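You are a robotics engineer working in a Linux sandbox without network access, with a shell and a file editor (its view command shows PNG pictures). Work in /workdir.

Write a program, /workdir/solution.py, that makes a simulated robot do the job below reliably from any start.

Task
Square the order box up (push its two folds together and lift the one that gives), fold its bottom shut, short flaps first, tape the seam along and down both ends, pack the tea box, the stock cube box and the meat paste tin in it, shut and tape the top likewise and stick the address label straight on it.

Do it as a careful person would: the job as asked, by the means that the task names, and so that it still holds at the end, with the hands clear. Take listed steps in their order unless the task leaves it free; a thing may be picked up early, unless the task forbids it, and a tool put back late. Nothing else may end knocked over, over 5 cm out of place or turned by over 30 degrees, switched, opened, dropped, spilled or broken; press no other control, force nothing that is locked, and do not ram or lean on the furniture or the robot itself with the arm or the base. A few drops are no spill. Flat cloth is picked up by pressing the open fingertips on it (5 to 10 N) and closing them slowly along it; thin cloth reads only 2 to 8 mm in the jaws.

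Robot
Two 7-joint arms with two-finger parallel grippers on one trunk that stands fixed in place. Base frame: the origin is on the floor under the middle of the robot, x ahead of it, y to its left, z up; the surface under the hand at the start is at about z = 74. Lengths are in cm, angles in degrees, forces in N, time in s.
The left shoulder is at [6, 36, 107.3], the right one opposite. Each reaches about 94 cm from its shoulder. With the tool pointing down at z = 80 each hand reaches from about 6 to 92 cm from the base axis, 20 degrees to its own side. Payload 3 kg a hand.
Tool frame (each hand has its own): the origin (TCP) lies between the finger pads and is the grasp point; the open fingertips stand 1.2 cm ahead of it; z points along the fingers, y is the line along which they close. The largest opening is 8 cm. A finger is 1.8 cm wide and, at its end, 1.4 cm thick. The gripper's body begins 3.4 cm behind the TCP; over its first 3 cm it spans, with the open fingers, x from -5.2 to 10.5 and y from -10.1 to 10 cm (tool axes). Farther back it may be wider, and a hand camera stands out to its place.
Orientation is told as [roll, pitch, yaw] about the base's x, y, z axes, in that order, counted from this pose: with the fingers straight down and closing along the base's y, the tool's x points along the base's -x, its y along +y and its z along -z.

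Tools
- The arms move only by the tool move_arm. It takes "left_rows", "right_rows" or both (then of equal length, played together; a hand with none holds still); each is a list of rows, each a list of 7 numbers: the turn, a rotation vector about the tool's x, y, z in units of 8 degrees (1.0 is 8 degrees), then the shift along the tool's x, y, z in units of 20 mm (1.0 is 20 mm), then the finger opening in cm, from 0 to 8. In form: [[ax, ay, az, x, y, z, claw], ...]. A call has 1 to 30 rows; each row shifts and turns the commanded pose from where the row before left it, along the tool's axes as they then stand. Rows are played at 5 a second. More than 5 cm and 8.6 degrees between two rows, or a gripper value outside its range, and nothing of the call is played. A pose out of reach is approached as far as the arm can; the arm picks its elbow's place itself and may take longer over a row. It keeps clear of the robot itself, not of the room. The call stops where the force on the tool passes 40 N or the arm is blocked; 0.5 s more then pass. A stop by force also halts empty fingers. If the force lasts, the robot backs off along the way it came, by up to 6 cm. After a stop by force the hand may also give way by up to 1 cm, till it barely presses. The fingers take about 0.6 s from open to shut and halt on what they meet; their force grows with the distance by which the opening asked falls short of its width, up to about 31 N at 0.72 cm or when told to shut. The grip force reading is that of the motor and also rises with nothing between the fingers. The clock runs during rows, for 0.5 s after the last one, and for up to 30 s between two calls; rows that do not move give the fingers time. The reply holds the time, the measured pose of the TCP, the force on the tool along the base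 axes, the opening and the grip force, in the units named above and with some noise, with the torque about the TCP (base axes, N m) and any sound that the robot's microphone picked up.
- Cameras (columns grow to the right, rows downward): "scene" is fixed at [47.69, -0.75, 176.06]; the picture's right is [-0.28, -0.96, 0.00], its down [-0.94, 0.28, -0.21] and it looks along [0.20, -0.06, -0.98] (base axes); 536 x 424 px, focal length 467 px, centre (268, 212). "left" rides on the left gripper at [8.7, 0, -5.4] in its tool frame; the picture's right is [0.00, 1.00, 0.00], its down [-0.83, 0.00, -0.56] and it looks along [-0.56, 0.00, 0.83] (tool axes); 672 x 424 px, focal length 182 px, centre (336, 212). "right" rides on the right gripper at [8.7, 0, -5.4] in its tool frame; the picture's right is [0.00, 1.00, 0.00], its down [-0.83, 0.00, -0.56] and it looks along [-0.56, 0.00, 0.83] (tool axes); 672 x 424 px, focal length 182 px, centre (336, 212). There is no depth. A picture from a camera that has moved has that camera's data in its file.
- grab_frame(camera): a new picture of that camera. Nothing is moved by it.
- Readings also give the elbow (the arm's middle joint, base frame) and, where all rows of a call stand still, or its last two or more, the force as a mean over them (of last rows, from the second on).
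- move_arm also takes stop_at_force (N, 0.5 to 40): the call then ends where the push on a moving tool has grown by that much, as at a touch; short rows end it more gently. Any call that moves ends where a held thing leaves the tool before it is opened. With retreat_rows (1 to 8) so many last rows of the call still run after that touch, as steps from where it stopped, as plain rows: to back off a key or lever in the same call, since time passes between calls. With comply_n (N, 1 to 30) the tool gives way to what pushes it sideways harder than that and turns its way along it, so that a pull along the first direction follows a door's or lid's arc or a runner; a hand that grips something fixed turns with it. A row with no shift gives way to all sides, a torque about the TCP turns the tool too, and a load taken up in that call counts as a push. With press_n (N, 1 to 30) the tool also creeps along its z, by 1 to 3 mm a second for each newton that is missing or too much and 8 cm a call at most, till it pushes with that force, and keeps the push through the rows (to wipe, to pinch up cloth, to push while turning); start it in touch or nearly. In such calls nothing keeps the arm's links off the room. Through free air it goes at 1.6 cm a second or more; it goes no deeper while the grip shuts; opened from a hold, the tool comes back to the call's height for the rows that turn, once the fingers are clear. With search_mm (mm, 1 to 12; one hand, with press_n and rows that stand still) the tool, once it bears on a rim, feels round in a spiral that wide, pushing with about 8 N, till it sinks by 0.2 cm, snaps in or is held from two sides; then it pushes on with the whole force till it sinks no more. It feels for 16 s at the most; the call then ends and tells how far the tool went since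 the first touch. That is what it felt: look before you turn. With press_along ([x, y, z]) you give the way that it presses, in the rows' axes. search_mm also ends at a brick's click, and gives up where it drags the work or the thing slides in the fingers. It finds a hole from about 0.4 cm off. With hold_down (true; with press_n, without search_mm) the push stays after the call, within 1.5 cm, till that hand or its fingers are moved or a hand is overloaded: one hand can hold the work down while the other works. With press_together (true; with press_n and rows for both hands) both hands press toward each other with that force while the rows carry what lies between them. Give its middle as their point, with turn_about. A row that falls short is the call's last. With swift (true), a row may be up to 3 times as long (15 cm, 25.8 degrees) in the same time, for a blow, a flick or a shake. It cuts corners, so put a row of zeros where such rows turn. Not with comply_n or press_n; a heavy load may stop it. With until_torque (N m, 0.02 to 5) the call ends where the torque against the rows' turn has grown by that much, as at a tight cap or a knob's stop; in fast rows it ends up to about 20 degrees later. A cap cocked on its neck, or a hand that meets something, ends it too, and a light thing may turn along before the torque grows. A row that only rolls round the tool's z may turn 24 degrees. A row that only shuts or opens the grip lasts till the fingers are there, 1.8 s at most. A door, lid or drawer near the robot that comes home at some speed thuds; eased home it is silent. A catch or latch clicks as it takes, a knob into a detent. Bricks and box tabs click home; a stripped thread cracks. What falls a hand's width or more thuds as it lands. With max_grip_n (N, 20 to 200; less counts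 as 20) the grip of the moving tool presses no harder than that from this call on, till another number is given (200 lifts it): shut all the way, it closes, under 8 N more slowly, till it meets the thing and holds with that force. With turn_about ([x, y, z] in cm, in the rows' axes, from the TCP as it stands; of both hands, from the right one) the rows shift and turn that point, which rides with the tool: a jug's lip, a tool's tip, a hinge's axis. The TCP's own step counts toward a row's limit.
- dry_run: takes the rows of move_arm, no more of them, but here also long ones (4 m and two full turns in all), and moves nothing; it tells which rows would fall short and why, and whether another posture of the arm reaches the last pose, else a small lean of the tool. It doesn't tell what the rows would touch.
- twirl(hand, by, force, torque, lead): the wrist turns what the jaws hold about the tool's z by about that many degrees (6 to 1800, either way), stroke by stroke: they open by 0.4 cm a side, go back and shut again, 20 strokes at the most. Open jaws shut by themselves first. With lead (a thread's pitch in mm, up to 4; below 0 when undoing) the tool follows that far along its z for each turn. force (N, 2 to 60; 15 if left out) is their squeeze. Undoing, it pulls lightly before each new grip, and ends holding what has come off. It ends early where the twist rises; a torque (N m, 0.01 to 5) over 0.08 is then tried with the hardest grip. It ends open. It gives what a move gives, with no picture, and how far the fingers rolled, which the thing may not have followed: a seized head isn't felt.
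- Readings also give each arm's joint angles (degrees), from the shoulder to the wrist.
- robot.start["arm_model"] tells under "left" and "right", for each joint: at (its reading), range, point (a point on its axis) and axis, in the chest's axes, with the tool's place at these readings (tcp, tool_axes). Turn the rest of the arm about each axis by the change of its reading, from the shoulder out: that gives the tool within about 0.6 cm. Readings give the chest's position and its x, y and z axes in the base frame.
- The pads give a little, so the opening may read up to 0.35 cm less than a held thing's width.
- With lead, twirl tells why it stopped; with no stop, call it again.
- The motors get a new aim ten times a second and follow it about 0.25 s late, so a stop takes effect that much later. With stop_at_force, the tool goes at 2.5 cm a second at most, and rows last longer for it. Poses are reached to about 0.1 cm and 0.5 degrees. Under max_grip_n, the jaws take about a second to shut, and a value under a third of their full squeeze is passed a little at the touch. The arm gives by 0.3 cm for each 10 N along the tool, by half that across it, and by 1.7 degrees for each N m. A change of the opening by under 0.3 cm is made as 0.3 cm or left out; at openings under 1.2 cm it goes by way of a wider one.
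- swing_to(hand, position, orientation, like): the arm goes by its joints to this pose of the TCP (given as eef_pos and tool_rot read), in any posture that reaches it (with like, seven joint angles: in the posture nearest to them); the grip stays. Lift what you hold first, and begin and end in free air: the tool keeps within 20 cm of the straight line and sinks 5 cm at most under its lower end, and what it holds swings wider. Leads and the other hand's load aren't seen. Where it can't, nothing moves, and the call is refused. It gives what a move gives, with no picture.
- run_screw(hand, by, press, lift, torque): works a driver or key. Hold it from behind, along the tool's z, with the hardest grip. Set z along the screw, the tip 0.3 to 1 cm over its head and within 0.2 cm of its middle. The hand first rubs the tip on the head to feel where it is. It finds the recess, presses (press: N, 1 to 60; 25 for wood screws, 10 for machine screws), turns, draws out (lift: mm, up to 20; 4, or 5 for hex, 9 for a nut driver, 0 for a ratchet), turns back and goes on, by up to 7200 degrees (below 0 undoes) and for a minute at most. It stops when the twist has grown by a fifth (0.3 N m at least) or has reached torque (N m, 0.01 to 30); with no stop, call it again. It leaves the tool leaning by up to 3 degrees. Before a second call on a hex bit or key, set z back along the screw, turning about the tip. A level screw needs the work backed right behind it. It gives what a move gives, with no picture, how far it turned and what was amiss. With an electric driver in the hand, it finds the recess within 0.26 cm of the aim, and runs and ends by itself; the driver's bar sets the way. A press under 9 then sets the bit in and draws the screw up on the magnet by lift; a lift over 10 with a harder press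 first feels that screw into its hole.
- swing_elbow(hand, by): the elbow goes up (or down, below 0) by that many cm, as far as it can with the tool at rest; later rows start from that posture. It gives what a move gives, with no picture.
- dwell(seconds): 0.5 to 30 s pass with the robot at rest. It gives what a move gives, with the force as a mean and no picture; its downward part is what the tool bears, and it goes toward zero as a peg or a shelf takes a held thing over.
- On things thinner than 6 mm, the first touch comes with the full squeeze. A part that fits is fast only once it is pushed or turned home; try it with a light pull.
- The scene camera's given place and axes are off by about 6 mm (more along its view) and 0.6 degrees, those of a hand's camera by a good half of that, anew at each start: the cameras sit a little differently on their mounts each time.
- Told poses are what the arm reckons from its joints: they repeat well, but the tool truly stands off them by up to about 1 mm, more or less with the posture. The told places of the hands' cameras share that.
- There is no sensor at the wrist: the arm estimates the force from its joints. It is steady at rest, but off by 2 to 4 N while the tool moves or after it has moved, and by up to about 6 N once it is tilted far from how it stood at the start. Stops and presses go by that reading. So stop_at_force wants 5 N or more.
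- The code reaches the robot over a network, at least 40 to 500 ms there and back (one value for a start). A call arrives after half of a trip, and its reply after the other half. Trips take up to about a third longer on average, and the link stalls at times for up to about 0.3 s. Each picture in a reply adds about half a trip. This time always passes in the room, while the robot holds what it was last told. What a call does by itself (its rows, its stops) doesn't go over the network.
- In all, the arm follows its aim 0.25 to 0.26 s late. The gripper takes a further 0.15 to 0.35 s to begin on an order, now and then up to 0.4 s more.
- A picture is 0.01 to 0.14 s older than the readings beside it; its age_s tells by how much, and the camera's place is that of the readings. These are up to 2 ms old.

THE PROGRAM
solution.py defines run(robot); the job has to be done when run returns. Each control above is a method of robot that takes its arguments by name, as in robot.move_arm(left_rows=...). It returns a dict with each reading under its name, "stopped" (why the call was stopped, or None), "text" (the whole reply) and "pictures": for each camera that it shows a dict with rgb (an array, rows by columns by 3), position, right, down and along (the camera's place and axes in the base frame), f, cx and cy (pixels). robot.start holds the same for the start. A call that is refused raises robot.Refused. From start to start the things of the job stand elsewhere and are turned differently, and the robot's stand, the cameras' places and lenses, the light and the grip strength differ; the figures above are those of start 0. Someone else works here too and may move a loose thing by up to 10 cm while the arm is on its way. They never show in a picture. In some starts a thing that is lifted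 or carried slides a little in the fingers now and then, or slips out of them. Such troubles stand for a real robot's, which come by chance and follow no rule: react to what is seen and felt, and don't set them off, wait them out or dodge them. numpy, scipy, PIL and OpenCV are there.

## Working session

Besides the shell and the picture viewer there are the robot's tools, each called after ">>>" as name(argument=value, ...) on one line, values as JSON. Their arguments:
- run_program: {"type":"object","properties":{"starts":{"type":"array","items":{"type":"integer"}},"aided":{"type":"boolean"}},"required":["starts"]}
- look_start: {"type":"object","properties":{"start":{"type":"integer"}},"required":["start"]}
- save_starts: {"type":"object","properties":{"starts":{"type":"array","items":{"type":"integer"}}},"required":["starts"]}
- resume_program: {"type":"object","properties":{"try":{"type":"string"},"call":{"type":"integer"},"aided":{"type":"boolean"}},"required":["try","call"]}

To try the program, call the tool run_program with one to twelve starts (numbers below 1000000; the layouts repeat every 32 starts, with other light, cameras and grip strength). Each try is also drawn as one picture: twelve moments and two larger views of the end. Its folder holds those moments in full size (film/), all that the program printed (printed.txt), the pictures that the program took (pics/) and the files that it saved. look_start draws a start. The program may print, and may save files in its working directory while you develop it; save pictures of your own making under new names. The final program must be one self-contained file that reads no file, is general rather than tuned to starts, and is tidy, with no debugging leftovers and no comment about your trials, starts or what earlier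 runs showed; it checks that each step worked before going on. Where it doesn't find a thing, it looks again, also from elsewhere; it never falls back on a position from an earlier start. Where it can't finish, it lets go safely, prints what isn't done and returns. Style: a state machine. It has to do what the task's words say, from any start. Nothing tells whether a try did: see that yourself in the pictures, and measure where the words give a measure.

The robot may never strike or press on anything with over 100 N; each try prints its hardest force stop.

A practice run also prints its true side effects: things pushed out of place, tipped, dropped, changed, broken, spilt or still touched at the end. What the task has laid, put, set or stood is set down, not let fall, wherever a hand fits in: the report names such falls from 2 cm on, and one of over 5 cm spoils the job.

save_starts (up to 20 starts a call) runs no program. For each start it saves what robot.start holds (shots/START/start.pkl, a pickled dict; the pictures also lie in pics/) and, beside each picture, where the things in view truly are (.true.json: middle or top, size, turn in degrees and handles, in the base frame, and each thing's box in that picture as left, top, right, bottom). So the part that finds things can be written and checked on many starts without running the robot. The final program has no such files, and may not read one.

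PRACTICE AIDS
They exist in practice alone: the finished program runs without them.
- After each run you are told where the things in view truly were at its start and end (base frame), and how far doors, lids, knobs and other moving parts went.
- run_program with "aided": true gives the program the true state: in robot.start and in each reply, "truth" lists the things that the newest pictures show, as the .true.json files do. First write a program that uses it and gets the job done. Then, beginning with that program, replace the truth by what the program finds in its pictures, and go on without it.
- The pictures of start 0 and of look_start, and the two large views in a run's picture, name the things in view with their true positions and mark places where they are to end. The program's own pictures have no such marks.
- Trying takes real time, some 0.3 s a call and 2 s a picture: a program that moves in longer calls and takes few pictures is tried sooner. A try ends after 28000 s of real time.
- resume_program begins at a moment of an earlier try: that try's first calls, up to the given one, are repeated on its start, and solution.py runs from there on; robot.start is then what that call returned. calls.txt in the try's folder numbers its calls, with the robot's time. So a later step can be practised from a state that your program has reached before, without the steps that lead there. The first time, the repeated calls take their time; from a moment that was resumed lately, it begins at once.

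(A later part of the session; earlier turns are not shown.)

```bash
cd /workdir; sed -n 420,870p src/c_job.py
```

```text
    def tighten(self, clamp, unloaded):
        """Close both hands on the box until they hold it."""
        while True:
            self.arms.move([clamp.poses()], step=0.4)
            missing = 11 - (self.arms.squeeze(clamp.spot.across) - unloaded)
            if missing < 1.5:
                return clamp
            clamp = clamp.but(gap=clamp.gap - min(missing / 35, 0.3))
            check(clamp.gap > -1.4, 'the hands found no box between them')

    def quarter_turn(self, clamp, unloaded, spot, height):
        """Lift the box, turn its near side up, set it down and let go. Returns the open clamp."""
        arms = self.arms
        way = [clamp.but(spot=clamp.spot.toward(spot, turn / 90), height=22, turn=turn) for turn in range(0, 91, 15)]
        turned = arms.move([held.poses() for held in way], step=1.5)
        above, clamp = (way[-1], way[-1].but(height=height + 0.1)) if turned else (way[0], clamp)
        arms.move([above.poses(), clamp.but(height=clamp.height + 3).poses()], step=1.5)
        held = arms.squeeze(spot.across) - unloaded > 3
        arms.move([clamp.poses(), clamp.poses(), clamp.poses(2, 2)], step=0.4)
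        check(turned and held, 'the box was not turned')
        return clamp.but(gap=2)

    def leave(self, clamp):
        self.arms.move([clamp.but(height=clamp.height + 6, gap=3).poses(), clamp.but(height=34, gap=8).poses()])

    def stand_on_end(self):
        """Clamp the tube between the hands and stand it up with its bottom flaps on top."""
        arms, tube = self.arms, self.find_box('lying', 'flat', 'open')
        self.bench = self.choose_bench()
        clamp = self.tube_clamp(tube)
        hold, low = clamp.height, clamp.but(height=clamp.height - 1.3)
        arms.travel([clamp.but(height=29).poses(3, 6)], claw=4.5)
        check(arms.move([low.poses(2, 5)], step=2), 'a hand met something beside the tube')
        unloaded = arms.squeeze(tube.across)
        arms.move([low.poses(0.3, 2), clamp.but(height=hold - 0.4).poses(0, 0.8), clamp.poses(-0.2, -0.2)], step=0.4)
        clamp = self.tighten(clamp.but(height=hold + 0.3, gap=-0.4), unloaded)
        clamp = self.tighten(clamp.but(height=hold + 1.5), unloaded)
        spot = Spot(self.bench.x + hold - HALF_WIDTH, self.bench.y, 0)
        self.leave(self.quarter_turn(clamp, unloaded, spot, TUBE / 2 + clamp.spot.distance(tube)))
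        self.box = replace(self.bench, yaw=-90)
        return 'fold_short_flaps'

    # ---- folding an end shut

    def slide_box(self, goal, *shapes):
        """Look at the box. Unless it stands at the goal, take it by a long flap and slide it there."""
        arms, start = self.arms, self.find_box(*shapes)
        if start.distance(goal) < 2.5 and abs(start.yaw - goal.yaw) < 6:
            return start

        def pinch(share, up=0.0):
            spot = start.toward(goal, share)
            return (spot.point(0, -(WIDTH + BOARD) / 2, self.deck + FLAP - 2.3 + up),
                    pointing_down(spot.yaw + (180 if min(start.yaw, goal.yaw) < -55 else 0)))

        arms.travel([{'right': pinch(0, 8)}], claw=5)
        check(arms.go('right', pinch(0), step=2), 'the hand came down on the box')
        check(0.15 < arms.grip('right', 0, max_grip_n=200) < 0.8, 'the jaws missed the flap')
        check(arms.go('right', *map(pinch, np.linspace(0, 1, 13)[1:]), step=1.5), 'the box met something')
        arms.grip('right', 4)
        arms.go('right', pinch(1, 8))
        arms.travel([{'right': pinch(0.3, 12)}])
        self.box = goal
        box = self.find_box(*shapes)
        check(box.distance(goal) < 3 and abs(box.yaw - goal.yaw) < 7, 'the box did not follow the hand')
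        return box

    def fold_short_flaps(self):
        """Bend both short flaps far into the box, so that they spring back only to level."""
        arms, hinge = self.arms, self.deck - 0.62
        if self.upright:
            box = self.slide_box(replace(self.bench, yaw=-38), 'open', 'short flaps shut')
        else:
            box = self.find_box('open', 'lying', 'short flaps shut')
            self.done.add('square the box up')

        def hands(angle, radius, gap=0.0, up=0.0):
            poses = {}
            for hand, side in SIDE.items():
                out = -side * box.along
                aside = side * box.across if box.yaw > -55 else -box.across
                lean = rot(np.cross(Z, out), -15 * ramp(angle, 50, 0))
                tool_axes = lean @ axes(-Z, aside * cosd(28) + out * sind(28))
                inner = -np.sign(tool_axes[:, 1] @ out)
                tip = (0.9 * ramp(angle, 70, 100), inner * (5.4 - 1.4 * ramp(angle, 70, 100)), 1.2)
                flap, face = Z * cosd(angle) - out * sind(angle), out * cosd(angle) + Z * sind(angle)
                point = box.point(up=hinge + up) + LENGTH / 2 * out + 2 * aside + radius * flap + (BOARD + gap) * face
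                poses[hand] = placing(tip, point, tool_axes)
            return poses

        def fold(angles):
            return [hands(angle, np.interp(angle, (0, 90, 128, 135), (7, 5, 4, 3.8))) for angle in angles]

        arms.travel([hands(0, 7, 1.8, 5)], claw=8)
        check(arms.move([hands(0, 7, 1.8)], step=0.5, stop_at_force=10), 'a finger came down on a flap')
        check(arms.move(fold(range(0, 121, 10)), step=1) or arms.move(fold((105, 120)), step=0.5, stop_at_force=14),
              'the short flaps jammed')
        for angle in range(130, 171, 10):
            if not arms.move(fold((angle - 5, angle)), step=0.4, stop_at_force=14):
                break
        arms.move([dict(arms.aim)] * 10)
        arms.move([hands(back, 4.2) for back in range(angle - 20, 69, -10)], step=1)
        self.rise(self.deck + 14)
        return 'fold_long_flaps'

    def on_long_flap(self, hand, angle, gap=0.0, up=0.0):
        """The fingertips against the outside of the long flap on the hand's own side."""
        out = SIDE[hand] * self.box.across
        flap, face = Z * cosd(angle) - out * sind(angle), out * cosd(angle) + Z * sind(angle)
        point = (self.box.point(0, SIDE[hand] * WIDTH / 2, self.deck - 0.27 + up)
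                 + max(3.75, 6 - angle / 40) * flap + (BOARD + gap) * face)
        tip = np.interp(angle, (55, 75), (-0.9, 0.9)), 0, 1.2
        return placing(tip, point, rot(np.cross(Z, out), 25) @ axes(-Z, out))

    def fold_long_flaps(self):
        arms = self.arms
        self.slide_box(self.bench, 'short flaps shut', 'open', 'long flaps ajar')

        def hands(angle, gap=0.0, up=0.0):
            return {hand: self.on_long_flap(hand, angle, gap, up) for hand in SIDE}

        arms.travel([hands(0, 3, 8)], claw=5)
        arms.move([hands(0, 1.5)], step=2)
        if not arms.move([hands(angle) for angle in range(0, 61, 10)], step=1, stop_at_force=15):
            arms.move([hands(0, 1.5), hands(0, 3, 10)], step=2)
            self.fold_over_short_flap()
        arms.move([hands(angle) for angle in (70, 80, 90, 98)], step=1)
        arms.move([hands(angle) for angle in range(80, 19, -10)], step=1)
        arms.move([hands(20, 3, 10)])
        return 'tape'

    def fold_over_short_flap(self):
        """Where the goods kept the near short flap from being creased flat, it blocks the long ones.

        The left hand lays its fingers on it and steadies the box while the right hand starts its flap.
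        """
        arms, box, flap = self.arms, self.box, self.on_long_flap

        def holding(back, up, lean=58):
            return placing((0.9, 0, -1.3), box.point(-HALF_LENGTH - back, 0, self.deck - 0.3 + up),
                           rot(box.across, -lean) @ axes(-Z, -box.along))

        arms.travel([{'left': holding(4, 16, 20)}, {'left': holding(1, 8)}, {'left': holding(0, 4)}], claw=3)
        unloaded = arms.force('left')
        arms.go('left', holding(0, -0.3), step=0.5, stop_at_force=14)
        arms.bear_down('left', 18, unloaded)
        arms.go('right', flap('right', 0, 1.5), step=2)
        check(arms.go('right', *[flap('right', angle) for angle in range(0, 61, 10)], step=1, stop_at_force=20),
              'the right long flap jammed')
        arms.go('left', holding(0, 1), holding(5, 3), holding(6, 16, 20), step=2)
        arms.travel([{'left': flap('left', 0, 8, 12)}, {'left': flap('left', 0, 3, 8)}], claw=5)
        arms.go('left', flap('left', 0, 1.5), step=2)
        both = [{'left': flap('left', angle), 'right': flap('right', 60 + angle / 6)} for angle in range(0, 61, 10)]
        check(arms.move(both, step=1, stop_at_force=20), 'the left long flap jammed')

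    # ---- taping

    def tape(self):
        self.find_gun()
        self.find_box('long flaps ajar', 'short flaps shut', 'shut')
        self.done.add(f'fold the {self.end} shut')
        self.lay_strip()
        return 'inspect_tape'

    def inspect_tape(self):
        self.find_gun()
        box = self.find_box('shut', 'long flaps ajar')
        views = self.cameras.look(*SIDE)
        self.arms.cruise([{'left': (box.point(-HALF_LENGTH - 13, 5, self.deck + up), pointing_down(box.yaw, 25))}
                          for up in (17, 10)])
        views += self.cameras.look('left')
        self.rise(self.deck + 17, 'left')
        if see_tape(views, box, self.deck):
            self.done.add(f'tape the {self.end}')
        elif self.strips[self.end] < 3:
            self.lay_strip()
            raise Setback('the seam needed another strip of tape')
        return 'tidy_gun'

    def tidy_gun(self):
        """See that the tape gun lies where it was taken from. The job does not wait long for that."""
        onward = 'take_label' if self.upright else 'turn_upright'
        if self.visits[self.stage('tidy_gun')] == self.VISITS:
            return onward
        gun, home = self.find_gun(), self.gun_home
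        if not home or not gun.fallen and gun.distance(home) < 2 and abs(wrap(gun.yaw - home.yaw)) < 10:
            self.gun_home = None
            if self.box.distance(self.bench) > 6 and self.box_can_go(self.bench):
                self.draw_box(self.bench)
            return onward
        self.take_gun()
        try:
            if gun.fallen:
                self.present_gun()
        finally:
            self.return_gun()
        return 'tidy_gun'

    def lay_strip(self):
        self.take_gun()
        try:
            self.present_gun()
            self.hold_flaps()
            self.start_tape()
            self.run_tape()
            self.strips[self.end] += 1
        finally:
            self.return_gun()
        self.rise(self.deck + 12, 'left')

    def on_flaps(self, box, up):
        return placing((0.9, 0, 1.2), box.point(-9, 0, self.deck + up), rot(box.across, -12) @ axes(-Z, -box.along))

    def hold_flaps(self):
        """The left hand holds both long flaps down near the robot's end."""
        self.arms.travel([{'left': self.on_flaps(self.box, 10)}], claw=8)
        unloaded = self.arms.force('left')
        check(self.arms.go('left', self.on_flaps(self.box, -0.2), step=1) and self.arms.bear_down('left', 22, unloaded),
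              'the long flaps could not be held down')

    def draw_box(self, goal):
        """Slide the box with the fingertips on its long flaps."""
        self.park('right')
        self.hold_flaps()
        depth = self.arms.aim['left'][0][2] - self.on_flaps(self.box, 0)[0][2]
        self.arms.go('left', *[self.on_flaps(self.box.toward(goal, share), depth) for share in (0.25, 0.5, 0.75, 1)],
                     step=0.6, turn=2)
        self.box = goal
        self.rise(self.deck + 15, 'left')

    def hold_edge(self):
        """The left hand moves out of the gun's way and holds the box by its left edge."""
        arms, box = self.arms, self.box

        def pose(across, up):
            return placing((-0.9, 0, 1.2), box.point(2, across, self.deck + up),
                           axes(-box.across * sind(55) - Z * cosd(55), Z))

        position, tool_axes = arms.aim['left']
        aside = position + 8 * Z + 24 * box.across
        arms.go('left', (position + 5 * Z, tool_axes), (aside, axes(-Z, -box.along)), step=3)
        arms.travel([{'left': p} for p in ((aside, axes(-Z, -box.across)), pose(15, 4), pose(7.6, 1.2))], claw=6)
        unloaded = arms.force('left')
        arms.go('left', pose(7.6, -0.2), step=0.4)
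        arms.bear_down('left', 20, unloaded)

    def gun_grip(self, gun, up=0.0):
        shift, turn = self.gun_slip
        return placing(shift, gun.point(up=HANDLE_HEIGHT + up), axes(-Z, -gun.along) @ turn.T)

    @property
    def roller(self):
        shift, turn = self.gun_slip
        return shift + turn @ ROLLER

    def gun_pose(self, along, up, tilt=0.0, across=0.0, twist=0.0):
        """The roller at that place from the middle of the box's upper end, the gun tilted toward the robot.

        With twist, the hand rolls on against the handle and so urges the roller toward the robot.
        """
        box = self.box
        position, tool_axes = placing(self.roller, box.point(along, across, self.deck + up),
                                      rot(box.across, -tilt) @ axes(box.across, Z) @ self.gun_slip[1].T)
        return position, rot(box.across, twist) @ tool_axes

    def allow_for_creep(self, length):
        """The gun has slid that far out of the jaws."""
        shift, turn = self.gun_slip
        self.gun_slip = shift - length * turn @ X, turn

    def holds_gun(self, hand='right'):
        return abs(self.arms.width(hand) - HANDLE_WIDTH) < 0.4

    def gun_hand(self, box, gun, margin=-0.5, ignored=()):
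        """The hand that can take the gun with the box standing there, if possible the right one; or None."""
        pose = gun.point(-PLATE_OVERHANG * gun.fallen, 0, HANDLE_HEIGHT), pointing_down(gun.yaw)
        for hand in ('right', 'left') if gun.y > box.y else ('right',):
            if (not gun.pitch and spare_reach(hand, pose) > 1.5 + margin
                    and self.room_by_box(hand_outline(hand, pose, 5), 'tape gun', *ignored, box=box) > margin):
                return hand
        return None

    def toppling(self, box, gun, margin=-0.5, ignored=()):
        """The roomiest way to take a standing gun by its roll and lean it over, as (hand, poses), or None."""
        hand, axle = 'left' if gun.y > box.y + 4 else 'right', axle_height(gun.pitch)
        easy = bearing(gun.centre - SHOULDER[hand]) - 30 * SIDE[hand]
        lean = rot(gun.across, 0.8 * wrap(gun.pitch, 180))  # about square to the gun, clear of its nose and handle
        ways = []
        for side, turn in product((1, -1), (0, 180)):
            swing, edge = easy + wrap(gun.yaw + turn - easy), gun.point(0, side * HANDLE_HEIGHT)
            position, tool_axes = placing((0, 0, 4), gun.point(up=axle), lean @ pointing_down(swing))
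            poses = [(edge + tip @ (position - edge), tip @ tool_axes)
                     for tip in (rot(gun.along, -side * angle) for angle in (0, 20, 40))]
            roll = edge + side * axle * gun.across
            laid = Spot(*roll[:2], gun.yaw - side * gun.pitch).moved(-ROLL[0], side * ROLL[1])
            room = min(roll[0] - self.table_edge - 3, 92 - roll[0], *(spare_reach(hand, pose) - 1 for pose in poses))
            if room > margin and abs(swing - easy) < 125:
                room_for = partial(self.room_by_box, box=box)
                room = min(room, room_for(outline_of('tape gun', replace(laid, fallen=side > 0)), 'tape gun') + 2,
                           *(room_for(hand_outline(hand, pose, 8), 'tape gun', *ignored) for pose in poses))
                ways += [(min(room, 3) - abs(swing - easy) / 100 - side / 4, poses)] * int(room > margin)
        return (hand, max(ways, key=lambda way: way[0])[1]) if ways else None

    def topple(self, hand, poses):
        arms, near = self.arms, shifted(poses[0], -8 * poses[0][1][:, 2])
        self.reach_over(hand, near, 8)
        arms.travel([{hand: near}], step=3)
        check(arms.go(hand, poses[0], step=0.5, stop_at_force=10), 'the hand came down on the tape gun')
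        arms.grip(hand, 0, max_grip_n=20)
        arms.go(hand, *poses[1:], step=0.6, turn=3, stop_at_force=15)
        arms.grip(hand, 8)
        arms.shift({hand: -6 * arms.aim[hand][1][:, 2]}, step=1)
        self.rise(self.deck + 13, hand)

    def free_gun(self):
        """Lay the gun over, or slide it to where a hand can take it. If the box is in the way, move that first."""
        gun = self.things['tape gun']
        can_take = self.toppling if gun.pitch else self.gun_hand

        def slides(box, margin):
            shifts = islice(self.drags('tape gun', partial(can_take, box), box), 4)
            return (shift for shift in shifts if self.touch('tape gun', shift, box, margin))

        way = gun.pitch and self.toppling(self.box, gun)
        if way:
            self.topple(*way)
            return
        shift = next(slides(self.box, -0.5), None)
        if shift is not None:
            self.drag('tape gun', shift)
            return
        places = [Spot(self.bench.x - back, self.bench.y + aside, self.bench.yaw + turn)
                  for back, aside, turn in product((0, 5), (-15, -8, 0, 8, 15), (-20, 0, 20))
                  if not back or self.bench.x - back > self.table_edge + 11]
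        for box in sorted(places, key=lambda box: box.distance(self.box) + abs(box.yaw - self.box.yaw) / 5):
            if self.box_can_go(box) and (can_take(box, gun, 1.5) or next(slides(box, 1.5), None) is not None):
                self.draw_box(box)
                return
        raise Setback('there is no room to take the tape gun')

    def take_gun(self):
        """Bring the gun over its own place in the right hand, from wherever it lies, and the box to its bench."""
        gun = self.things['tape gun']
        astray = self.box.distance(self.bench) > 3.5 or abs(self.box.yaw - self.bench.yaw) > 10
        if astray and self.gun_hand(self.bench, gun) and self.box_can_go(self.bench):
            self.draw_box(self.bench)
            raise Setback('the box had to be slid back to its place')
        hand = self.gun_hand(self.box, gun)
        if hand != 'right':
            self.gun_home = self.gun_home or gun
            (self.pass_gun if hand else self.free_gun)()
            raise Setback('the tape gun did not lie where the right hand could take it')
        # From any other side than the right it has to pass over the flaps, and its nose may droop.
        approach, lift = (22, 18) if gun.y < self.box.y - 22 else (self.deck + 12, self.deck + 21)
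        if gun.y > self.box.y - 12:
            self.park('left')
        gun = self.grasp_gun('right', approach)
        self.gun_home = self.gun_home or gun
        self.arms.go('right', *[within_reach('right', self.gun_grip(gun.toward(self.gun_home, share), lift))
                                for share in (0, 0.5, 1)], step=2.5)
        if astray:
            self.return_gun()
            raise Setback('the tape gun had to be taken out of the way of the box')

    def grasp_gun(self, hand, approach):
        """Come down on its handle from that height, looking on the way. Returns where it lies."""
        arms, gun = self.arms, self.things['tape gun']
        easy = bearing(gun.centre - SHOULDER[hand]) - 45 * SIDE[hand]
        gun = self.things['tape gun'] = replace(gun, yaw=easy + wrap(gun.yaw - easy))
        self.misses['tape gun'] += 1
        for up, back, shares in ((approach, 6, (0.5, 1)), (12, 2, (1,))):
            above = gun.point(-back, 0, HANDLE_HEIGHT + up)
            arms.travel([{hand: within_reach(hand, (above, pointing_down(gun.yaw * share)))} for share in shares],
                        claw=8)
            self.look_closely(hand, 'tape gun')
            gun = self.things['tape gun']
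        self.gun_slip = BEHIND_PLATE if gun.fallen else NO_SLIP
        arms.travel([{hand: self.gun_grip(gun, 6)}], claw=5, stop_at_force=15)
        check(arms.go(hand, self.gun_grip(gun), step=0.5, stop_at_force=10), 'the hand came down on the tape gun')
        self.close_on_gun(hand)
        self.misses['tape gun'] = 0
        self.handled.add('tape gun')
        return gun

    def close_on_gun(self, hand):
        self.arms.grip(hand, 0, max_grip_n=200)
        check(self.holds_gun(hand), 'the jaws missed the tape gun')

    def pass_gun(self):
        """The left hand hangs the gun beside the box. The right one takes it from the other side and lays it down."""
        arms, box, hanging = self.arms, self.box, self.left_of_box()
        self.park('right')
        gun = self.grasp_gun('left', self.deck + 12)
        way = [within_reach('left', self.gun_grip(gun.toward(box.moved(0, 19), share), self.deck + 21))
               for share in (0, 0.5, 1)]
        facing = hanging[0] + PLATE_OVERHANG * (Z if gun.fallen else -Z), axes(-box.across, Z)
        waiting = shifted(hanging, -14 * box.across)
        try:
            arms.travel([{'left': pose} for pose in (*way, facing)], step=2.5, turn=6)
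            arms.travel([{'right': shifted(self.beside_box(), 10 * Z)}, {'right': waiting}], claw=6)
            arms.go('right', hanging, step=1.5)
            self.close_on_gun('right')
        except Setback:
            if self.holds_gun('left'):
                arms.grip('right', 6)
                self.park('right')
                arms.go('left', *way[::-1], step=2.5, turn=6)
                arms.go('left', self.gun_grip(gun), step=0.5, stop_at_force=7)
            raise
        arms.grip('left', 6)
        arms.go('left', shifted(facing, 14 * box.across), step=2)
        self.gun_slip = NO_SLIP if gun.fallen else BEHIND_PLATE
        self.return_gun()

    def left_of_box(self):
        """Where the gun hangs for the left hand to work on it."""
        return self.box.point(0, 19, 36), axes(self.box.across, Z)

    def beside_box(self):
        """Where the gun hangs on its way between its place and the box."""
        return self.box.point(4, -28, 29), axes(self.box.across, Z)

    def present_gun(self):
        """Hang the gun beyond the far end. Its weight can turn it in the jaws, so the left hand looks how it sits."""
        arms, gun = self.arms, self.things['tape gun']
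        check(self.holds_gun(), 'the tape gun slipped from the jaws')
        arms.travel([{'right': self.beside_box()}], step=2.5, turn=6)
        if gun.fallen:
            self.right_gun(turn_over=True)
        else:
            arms.travel([{'right': self.gun_pose(16.5, -2, 0, -15)}], step=2.5, turn=6)
        for last in (False, True):
            arms.travel([{'right': self.gun_pose(16.5, -2)}], step=2.5, turn=6)
            arms.travel([{'left': (self.box.point(-6, 4, self.deck + 29), pointing_down(self.box.yaw, 45))}])
            self.gun_slip = see_gun_slip(self.cameras.look('left'), arms.pose('right')) or self.gun_slip
            check(self.gun_slip[0][0] > -2.5, 'the tape gun has slid down in the jaws')
            if last or self.gun_slip[1][0, 2] < sind(6):
                return
            self.right_gun()

    def right_gun(self, turn_over=False):
        """Hang the gun to the left of the box, where the left fingertips push it back into line with the jaws."""
        arms, box, shift, hanging = self.arms, self.box, self.gun_slip[0], self.left_of_box()
        high = shifted(hanging, (self.deck - 7) * Z)
        aside = box.point(0, 42, 36), pointing_down(box.yaw)

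        def pushing(gap):
            return placing((0, 0, 1.2), hanging[0] + hanging[1] @ (shift + (-9, 0, 2.5 + gap)), axes(-box.across, Z))

        arms.travel([{'left': aside}, {'left': pushing(13)}], claw=1)
```

```bash
cd /workdir; sed -n 870,1312p src/c_job.py
```

```text
        arms.travel([{'left': aside}, {'left': pushing(13)}], claw=1)
        self.rise(self.deck + 29, 'right')
        arms.travel([{'right': high}, {'right': hanging}], step=2.5)
        arms.go('left', pushing(6), step=2.5)
        arms.go('left', pushing(0), step=0.5, stop_at_force=10)
        arms.travel([{'left': pushing(13)}, {'left': aside}])
        self.gun_slip = shift, np.eye(3)
        if turn_over:
            self.turn_gun_over()
            arms.travel([{'left': aside}])
        arms.travel([{'right': high}, {'right': self.gun_pose(16.5, 11.5)}], step=2.5)

    def turn_gun_over(self):
        """The left hand takes the handle's end and turns the hanging gun half round; the right one takes it back."""
        arms, box, hanging = self.arms, self.box, self.left_of_box()

        def at_end(up, swing=-90, across=0.0):
            return hanging[0] + (10 - PLATE_OVERHANG + up) * Z + across * box.across, pointing_down(box.yaw + swing)

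        arms.travel([{'left': at_end(6, across=14)}, {'left': at_end(6)}], claw=6)
        check(arms.go('left', at_end(0), step=0.5, stop_at_force=10), 'the hand came down on the tape gun')
        self.close_on_gun('left')
        arms.grip('right', 6)
        arms.go('right', shifted(hanging, -14 * box.across), step=2)
        arms.go('left', at_end(0, 0), at_end(0, 90), turn=5)
        hanging = shifted(hanging, -PLATE_OVERHANG * Z)
        arms.go('right', shifted(hanging, -14 * box.across), shifted(hanging, -5 * box.across), hanging, step=1.5)
        self.close_on_gun('right')
        arms.grip('left', 6)
        arms.go('left', at_end(6, 90), at_end(6, 90, 14), step=2)
        self.gun_slip = NO_SLIP

    def roll(self, *points, **options):
        """Take the roller through points as gun_pose has them. Returns whether tape was heard coming off the roll."""
        self.arms.go('right', *[self.gun_pose(*point) for point in points], pivot=self.roller, **options)
        check(self.arms.width('right') > 1, 'the tape gun slipped from the jaws')
        return 'rip' in self.arms.heard

    def start_tape(self):
        """Press the tape onto the far end and roll it up to the edge.

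        The gun pries a weak grip open, but the grip stiffens the farther the handle twists in it.
        """
        wall, tilt = HALF_LENGTH + ROLLER_RADIUS - 1.1, 7
        for twist in np.interp(self.arms.grip_force('right'), (20, 28), (13, 0)) + np.array([0, 5, 10]):
            self.roll((15, -1, tilt), (15, -TAIL, tilt), step=1.5, turn=4)
            taken = self.roll((wall, -TAIL, tilt), (wall, -TAIL, tilt, 0, twist), (wall, 2.4 - TAIL, tilt, 0, twist),
                              step=0.4, turn=3)
            self.allow_for_creep(0.04 * twist)
            if taken:
                self.roll((wall, -0.4, tilt, 0, twist), (wall, -0.4, tilt), step=0.4, turn=3)
                self.roll((wall, 1.0, tilt), (wall, 1.6, tilt), (11.3, 1.9, 10), step=0.3)
                return
            self.roll((wall, 2.4 - TAIL, tilt), (15, 2.4 - TAIL, tilt), step=0.5, turn=3)
        raise Setback('the tape did not take on the far end')

    def roller_at(self):
        """How far along and how far up the roller is aimed, as gun_pose counts."""
        position, tool_axes = self.arms.aim['right']
        offset = position + tool_axes @ self.roller - self.box.point(up=self.deck)
        return offset @ self.box.along, offset[2]

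    def feel_for_wall(self):
        """Press the roller toward the near end until it bears on it. Returns how far along that is."""
        arms, along, unloaded = self.arms, self.box.along, self.arms.force('right')
        for _ in range(6):
            arms.go('right', *[arms.aim['right']] * 12, **arms.pressing('right', along, 5, unloaded))
            arms.sync('right')
            if (unloaded - arms.force('right')) @ along > 2.5 or self.roller_at()[0] > -13.3:
                break
        return min(self.roller_at()[0], -11.5)

    def run_tape(self):
        """Roll the tape along the seam and down the near end, and cut it."""
        arms, roll = self.arms, self.roll
        level = ROLLER_RADIUS - 0.2
        roll((11.3, 1.6, 10))
        arms.bear_down('right', 9, arms.force('right'))
        self.allow_for_creep(self.roller_at()[1] - level)
        roll((7.5, level, 16), step=0.5)
        self.hold_edge()
        roll((-10, level, 18), step=0.7)
        roll((-11, level, 40), (-11.5, level - 0.25, 60), (-12.2, level - 0.35, 78), step=0.4, turn=5)
        # No tape comes off while the roller is caught on the edge. Then it has to go round it more widely.
        for out in (-14.8, -15.8, -16.8):
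            roll((-13.5, 0.6, 78), (out, 0.2, 78), (out, -0.9, 78), step=0.3)
            wall = self.feel_for_wall()
            if roll((wall + 0.15, -1.5, 78), (wall + 0.33, -TAIL, 78), step=0.5):
                break
        # The blade cuts when the gun is tilted up. In a weak grip it sags, and so forces the jaws a little apart.
        for closer, up, tilt in CUTTING:
            sag = min(np.degrees((arms.width('right') - HANDLE_WIDTH) / FINGER_WIDTH), 10)
            roll((wall + closer, up - TAIL, tilt, 0, -sag), step=0.5, turn=3)
            if 'snap' in arms.heard:
                break
        roll((wall - 5, -TAIL, 41), step=1)
        roll((wall - 5, 0, 41), (wall - 4, 4, 10), (-4, 4, 5, -20), step=2.5, turn=6)

    def return_gun(self):
        """Lay the gun in its place, for as long as it stays in the jaws."""
        arms, home = self.arms, self.gun_home

        def held():
            return arms.width('right') > 1

        position, way = arms.pose('right')[0], [self.beside_box(), self.gun_grip(home, 18)]
        if np.linalg.norm((position - home.centre)[:2]) < 5:
            del way[0]
        elif held() and (position - self.box.centre) @ self.box.across > -15:
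            self.rise(self.deck + 29, 'right')
            way[0] = shifted(way[0], self.deck * Z)
        for pose in way:
            if held() and not arms.go('right', pose, step=2.5, turn=6) and held():
                with suppress(arms.robot.Refused):
                    arms.swing('right', pose)
        if held():
            arms.sync('right')
            arms.go('right', self.gun_grip(home, 1.5), step=1.5)
        if held():
            height = arms.aim['right'][0][2] - self.gun_grip(home)[0][2]
            arms.shift({'right': -(height + 0.2) * Z}, step=0.3, stop_at_force=7)
            self.things['tape gun'] = home
        arms.grip('right', 5)
        self.rise(24, 'right')

    # ---- packing

    def packing_spot(self, bench=None):
        """In line with the right arm, the open box leaves room for its wrist between the flaps."""
        bench = bench or self.bench
        return replace(bench, yaw=bearing(bench.centre - SHOULDER['right']) - 10)

    def turn_upright(self):
        """Clamp the box by its long walls and turn it over, resting it on its end half way."""
        arms, box = self.arms, self.find_box('shut')
        first_hold, last_hold, off_centre = 13.2, 9.0, 3.0
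        clamp = Clamp(box.moved(-off_centre), HALF_WIDTH, first_hold, rolls=(-35, -35), gap=2)
        arms.travel([clamp.but(height=28, gap=5).poses()], claw=4.5)
        check(arms.move([clamp.poses()], step=2), 'a hand met something beside the box')
        unloaded = arms.squeeze(box.across)
        clamp = self.tighten(clamp.but(gap=-0.4), unloaded)
        clamp = self.quarter_turn(clamp, unloaded, self.bench, HALF_LENGTH + off_centre)

        clamp = clamp.but(spot=self.bench.moved(self.deck - first_hold - last_hold), height=HALF_LENGTH + off_centre,
                          rolls=(-90, -90))
        arms.travel([clamp.but(turn=turn).poses() for turn in (75, 0)])
        unloaded = arms.squeeze(box.across)
        clamp = self.tighten(clamp.but(turn=0, gap=-0.4), unloaded)
        self.leave(self.quarter_turn(clamp, unloaded, self.packing_spot().moved(off_centre), last_hold))
        self.box, self.upright = self.packing_spot(), True
        return 'pack'

    def pack(self):
        name = next(name for name in STOWAGE if name not in self.packed)
        self.slide_box(self.packing_spot(), 'open')
        if name not in self.handled or not self.lies_in_box(name):
            self.find_thing(name)
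            if self.make_room(name):
                return 'pack'
            self.carry(name, *self.pick(name))
            check(self.lies_in_box(name), f'the {name} is not in the box')
        self.packed.add(name)
        del self.things[name]
        if len(self.packed) < len(STOWAGE):
            return 'pack'
        self.done.add('pack the goods')
        self.bench = self.choose_bench()
        return 'fold_short_flaps'

    def lies_in_box(self, name):
        box, hand = self.box, STOWAGE[name].hand
        for along, across in ((0, -3 * SIDE[hand]), (-4, -8 * SIDE[hand])):
            self.arms.travel([{hand: (box.point(along, across, 27), pointing_down(box.yaw - 90 * SIDE[hand]))}])
            if see_in_box(*self.cameras.look(hand), name, box):
                return True
        return False

    def grips(self, name, spot, margin=0.4, ignored=(), box=None):
        """The ways to take one of the goods from that spot, the best first, as (swing, pose)."""
        stowage = STOWAGE[name]
        easy = bearing(spot.centre - SHOULDER[stowage.hand]) - 30 * SIDE[stowage.hand]
        ways = []
        for turn in range(0, 360, 20 if stowage.tilt and not spot.fallen else 180):
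            swing = easy + wrap(spot.yaw + turn - easy)
            pose = (spot.point(up=stowage.grip_height) + stowage.overhang * heading(swing),
                    pointing_down(swing, stowage.tilt))
            if abs(swing - easy) < 125 and spare_reach(stowage.hand, pose) > margin + 0.5:
                outline = hand_outline(stowage.hand, pose, min(8, GOODS[name][1] + 2.4))
                room = self.room_by_box(outline, name, *ignored, box=box) - min(self.misses[name] // 2, 2)
                if room > margin:
                    ways.append((abs(swing - easy) / 100 - min(room, 2), swing, pose))
        return [way[1:] for way in sorted(ways, key=lambda way: way[0])]

    def make_room(self, name):
        """If the hand cannot take the thing or stow it, move the box, or else the thing. Returns whether it did."""
        def can_take(box, margin):
            return self.grips(name, self.things[name], margin, box=box)

        def can_stow(box, margin):
            return spare_reach(STOWAGE[name].hand, self.stowed(name, box)) > margin

        if can_take(self.box, 0.4) and can_stow(self.box, 2):
            return False
        boxes = [box for box in map(self.packing_spot, self.benches())
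                 if box.distance(self.box) > 3 and can_stow(box, 4) and self.box_can_go(box)]
        better = [box for box in boxes if can_take(box, 1.2)] or ([] if can_stow(self.box, 2) else boxes)
        if better:
            self.bench = replace(min(better, key=self.box.distance), yaw=self.bench.yaw)
            return True
        if can_take(self.box, 0.4):
            return False
        for shift in self.drags(name, partial(self.grips, name), self.box):
            if self.touch(name, shift, self.box):
                self.drag(name, shift)
                return True
        apart = self.things[name].distance
        farthest = max(boxes, key=apart, default=self.box)
        check(apart(farthest) > apart(self.box) + 2, f'there is no room to take the {name}')
        self.bench = replace(farthest, yaw=self.bench.yaw)
        return True

    def drags(self, name, can_take, box):
        """The slides that let the hand take the thing, the shortest first; after them those that shove goods."""
        spot = self.things[name]
        corners = outline_of(name, spot)
        least, most = min(0, self.table_edge + 6 - corners[:, 0].mean()), max(0, 88 - corners[:, 0].max())
        steps = range(-20, 21, 2)
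        shifts = sorted(grid([dx for dx in steps if least <= dx <= most], steps, [0]), key=np.linalg.norm)
        for (shoved, margin), shift in product(product(((), GOODS), (1.5, 0.7)), shifts[1:]):
            if can_take(replace(spot, x=spot.x + shift[0], y=spot.y + shift[1]), margin, shoved):
                rooms = [self.room_by_box(corners + share * shift, name, *shoved, box=box)
                         for share in np.linspace(0, 1, 6)]
                if min(rooms) > min(rooms[0], 1) - 0.1:
                    yield shift

    def touch(self, name, shift, box, margin=-0.5):
        """How to put the fingertips on top of a thing for that slide, as (hand, opening, pose), or None."""
        spot = self.things[name]
        (length, width, height, *middle), *other_blocks = blocks_of(name, spot)
        lead = 1.2 * unit(shift) + spot.along * (unit(shift) @ spot.along) * (length - width) / 2
        top = spot.point(*middle, height) + lead
        hand = 'left' if top[1] > box.y + 4 else 'right'
        ahead = bearing(top - SHOULDER[hand])

        def leaning(tip, toward, lean, swing):
            return placing(tip, top, rot(heading(toward + 90), -lean) @ pointing_down(toward + swing))

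        def room(opening, pose):
            return min(3, *(min(spare_reach(hand, at), self.room_by_box(hand_outline(hand, at, opening), name, box=box))
                            for at in (pose, shifted(pose, shift / 2), shifted(pose, shift))))

        ways = [(1, leaning((0.9, 0, 1.2), ahead, lean, -SIDE[hand] * turn))
                for lean, turn in product((10, 14), range(-90, 91, 15))]
        if spot.pitch:
            ways = [way for way in ways if clearance(hand_outline(hand, way[1], 1), spot, other_blocks) > 0]
        # With open jaws, the edge of the far pad reaches farther. The near finger then hangs beside the thing.
        elif max(room(*way) for way in ways) < margin:
            lean, back = min(30, np.degrees(np.arcsin((height - 0.5) / 9.4))), 1.5 if other_blocks else 0
            poses = [shifted(leaning((0, -4 * side, 1.2), ahead + turn, lean, 90 * side), -back * heading(ahead + turn))
                     for side, turn in product((SIDE[hand], -SIDE[hand]), (0, -15, 15, -30, 30))]
            beside = other_blocks or blocks_of(name, spot)
            ways = [(8, pose) for pose in poses if clearance(hand_outline(hand, pose, 8), spot, beside) > -0.5]
        best = max(ways, key=lambda way: room(*way), default=None)
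        return (hand, *best) if best and room(*best) > margin else None

    def reach_over(self, hand, pose, opening):
        """Bring the hand high over a pose beside the box, with the other one out of the way."""
        self.park('left' if hand == 'right' else 'right')
        back = unit((SHOULDER[hand] - pose[0]) * (1, 1, 0))
        above = shifted(pose, (TABLE + self.deck + 16 - pose[0][2]) * Z + 3 * back)
        self.arms.cruise([{hand: shifted(above, 5 * back)}, {hand: above}], claw=opening)
        self.arms.raise_elbow(hand)

    def drag(self, name, shift):
        """Slide a thing with the fingertips on its top."""
        spot, touch = self.things[name], self.touch(name, shift, self.box)
        check(touch, f'there is no room to slide the {name}')
        hand, opening, pose = touch
        self.reach_over(hand, pose, opening)
        self.handled.add(name)
        self.slide(hand, pose, shift, 7 if name in GOODS else 14)
        self.things[name] = replace(spot, x=spot.x + shift[0], y=spot.y + shift[1])

    def holds(self, name):
        """By its width, or by its height if it has fallen on its side."""
        return any(abs(self.arms.width(STOWAGE[name].hand) - size + 0.1) < 0.4 for size in GOODS[name][1:])

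    def pick(self, name):
        """Take hold of one of the goods. Returns how, as grips does."""
        arms, hand = self.arms, STOWAGE[name].hand
        ways = self.grips(name, self.things[name])
        check(ways, f'there is no room to take the {name}')
        swing, pose = ways[0]
        arms.travel([{hand: (pose[0] + 26 * Z - 6 * X, pointing_down(swing / 2))}, {hand: shifted(pose, 20 * Z)}])
        arms.raise_elbow(hand)
        arms.travel([{hand: shifted(pose, 11 * Z)}])
        check(self.look_closely(hand, name), f'the {name} has been moved')
        ways = self.grips(name, self.things[name], margin=-0.3)
        check(ways, f'there is no room to take the {name}')
        swing, pose = min(ways, key=lambda way: np.linalg.norm(turn_between(pose[1], way[1][1])))
        arms.travel([{hand: shifted(pose, 4 * Z)}], claw=min(8, GOODS[name][1] + 2.4))
        if not arms.go(hand, pose, step=0.5, stop_at_force=8):
            self.misses[name] += 1
            raise Setback(f'the hand met something on its way to the {name}')
        arms.grip(hand, 0, max_grip_n=20)
        self.handled.add(name)
        check(self.holds(name), f'the jaws missed the {name}')
        return swing, pose

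    @staticmethod
    def stowed(name, box):
        """The pose that sets the thing on the floor of the box, on the lower edge of the side that it leans to."""
        stowage = STOWAGE[name]
        side, lean = SIDE[stowage.hand], rot(box.across, stowage.lean)
        edge = np.sign(stowage.lean) * GOODS[name][1] / 2 * box.along
        return (box.point(*stowage.place, 2 * BOARD + stowage.spare) + edge
                - lean @ (edge + stowage.overhang * side * box.across - stowage.grip_height * Z),
                lean @ pointing_down(box.yaw - 90 * side, stowage.tilt))

    def carry(self, name, swing, start):
        """Take the thing over the box and stow it; failing that, put it back."""
        arms, box, stowage = self.arms, self.box, STOWAGE[name]
        hand, goal = stowage.hand, self.stowed(name, box)
        final_swing = box.yaw - 90 * SIDE[hand]
        entry = box.point(0.65 * (goal[0] - box.centre) @ box.along, (goal[0] - box.centre) @ box.across, 25), goal[1]
        midway = np.append((start[0] + entry[0])[:2] / 2, TABLE + 26)
        way = [shifted(start, 8 * Z), shifted(start, (TABLE + 25 - start[0][2]) * Z - 3 * X),
               (midway, pointing_down((swing + final_swing) / 2, stowage.tilt)), entry]
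        arms.go(hand, way[0], step=2)
        check(self.holds(name), f'the {name} slipped from the jaws')
        try:
            arms.travel([{hand: pose} for pose in way[1:]], step=3)
            self.stow(name, entry, goal)
        except Setback:
            self.rise(25, hand)
            if self.holds(name):
                arms.go(hand, *way[-2::-1], step=3)
                arms.go(hand, start, step=0.5, stop_at_force=8)
            raise

    def stow(self, name, entry, goal):
        arms, box, stowage = self.arms, self.box, STOWAGE[name]
        hand = stowage.hand
        check(self.holds(name), f'the {name} slipped from the jaws')
        outward = -np.sign(stowage.lean) * box.along if stowage.lean else box.across
        check(arms.go(hand, shifted(entry, -14 * Z), shifted(goal, 4 * Z), step=0.5, stop_at_force=8),
              f'the {name} met the box on its way in')
        # If it lands on a neighbour, it is tried a little farther out.
        for out in (0.4, 0.8):
            if arms.go(hand, shifted(goal, out * outward + 3 * Z), shifted(goal, out * outward + 1.2 * Z),
                       step=0.3, stop_at_force=6):
                arms.go(hand, shifted(goal, (out - 0.4) * outward), step=0.3, stop_at_force=6)
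                break
        check(arms.reading['stopped'] or arms.pose(hand)[0][2] < goal[0][2] + 0.8,
              f'the {name} did not get to the floor of the box')
        arms.grip(hand, arms.width(hand) + 1 + max(stowage.lean, 0) / 12)
        arms.go(hand, shifted(goal, 4 * Z), shifted(entry, -14 * Z), entry, step=1.5)

    # ---- labelling

    def label_spot(self):
        return self.box.moved(0, 4.3)

    @staticmethod
    def at_label(spot, along, up, pitch, ahead):
        """The jaws lie across the spot's line, and the point that far ahead of the TCP is at the place given."""
        fingers = spot.along * cosd(pitch) - Z * sind(pitch)
        return placing((0, 0, ahead), spot.point(along, 0, up), axes(fingers, spot.across))

    def see_label_in_feeder(self, views):
        return see_label(views, self.things['label feeder'].moved(-3), FEEDER_HEIGHT)

    def take_label(self):
        """Lift the end that stands out of the feeder with one finger, pinch it and peel the label off."""
        arms = self.arms
        self.find_box('shut')
        label = self.seek('label', self.see_label_in_feeder)
        arms.travel([{'left': self.at_label(label, -3.8, 13, 50, 9)}], claw=5)
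        label = see_label(self.cameras.look('left'), label, FEEDER_HEIGHT)
        check(label, 'the label is not where it was')
        pose = partial(self.at_label, label)
        check(arms.go('left', pose(-3.8, 7.8, 50, 5), pose(-3.8, 7.8, 50, 1.2), step=0.5, stop_at_force=8),
              'the hand met something at the feeder')
        arms.go('left', pose(-3.1, 8.2, 50, 1.2), pose(-3.1, 9.3, 50, 1.2), step=0.3)
        arms.go('left', pose(-1.9, 7.65, 50, 3.3), step=0.2, claw=2.5)
        arms.grip('left', 0, max_grip_n=200)
        check(arms.go('left', pose(-1.9, 11, 50, 3.3), step=0.4)
              and arms.go('left', pose(-6, self.deck + 11, 50, 3.3), step=1),
              'the label slipped from the jaws', back_to='smooth_label')
        return 'lay_label'

    def lay_label(self):
        """Lay it down far end first. A right fingertip holds that end while the left finger is drawn off the glue."""
        arms, deck, flap = self.arms, self.deck, self.label_spot()
        pose = partial(self.at_label, flap)

        def holding(across, up):
            return placing((-0.9, -4.7, 1.2), flap.point(4.6, across - 1.5, deck + up), axes(flap.across - Z, Z))

        arms.grip('left', 0, max_grip_n=200)
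        arms.travel([{'right': holding(-14, 12)}], claw=8)
        arms.travel([{'left': pose(6.6, deck + 4, 45, 10.9)}], step=3)
        arms.go('left', pose(6.6, deck + 2, 45, 10.9), pose(6.6, deck + 0.8, 45, 10.9), pose(2.2, deck + 1.6, 50, 7.1),
                pose(-1.6, deck + 0.15, 60, 3.3), step=0.4)
        arms.go('right', holding(-5, 2), holding(0, 1.5), step=2)
        unloaded = arms.force('right')
        arms.go('right', holding(0, -0.1), step=0.4)
        arms.bear_down('right', 10, unloaded)
        arms.grip('left', 2.5)
        arms.go('left', pose(-1.6, deck + 0.15, 60, 7.5), step=0.4)
        arms.go('left', pose(-1.6, deck + 2, 60, 16))
        arms.go('right', holding(0, 1.5), holding(-14, 12), step=2.5)
        return 'smooth_label'

    def find_label_on_box(self):
        """If it is neither there nor in the feeder, it still sticks to the finger."""
        self.find_box('shut')
        views = self.cameras.look(*SIDE)
        label = see_label(views, self.label_spot(), self.deck)
        if not label:
            raise Setback('the label is not on the box',
                          back_to='take_label' if self.see_label_in_feeder(views) else 'lay_label')
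        return label

    def smooth_label(self):
        """Rub the label on from its middle outward, by spreading the fingertips on it."""
        arms, label = self.arms, self.find_label_on_box()
        for across in (0.9, -0.9, 2.7, -2.7):
            touch = placing((0, 0, 1.2), label.point(0, across, self.deck), pointing_down(label.yaw - 90))
            arms.travel([{'left': shifted(touch, 1.5 * Z)}])
            arms.grip('left', 0.3)
            unloaded = arms.force('left')
            arms.go('left', shifted(touch, -0.3 * Z), step=0.4)
            arms.bear_down('left', 12, unloaded)
            arms.grip('left', 8)
            arms.go('left', shifted(touch, 1.5 * Z))
        if abs(self.find_label_on_box().yaw - self.box.yaw) < 10:
            self.done.add('stick the label on')
        return None


def run(robot):
    Job(robot).run()
```

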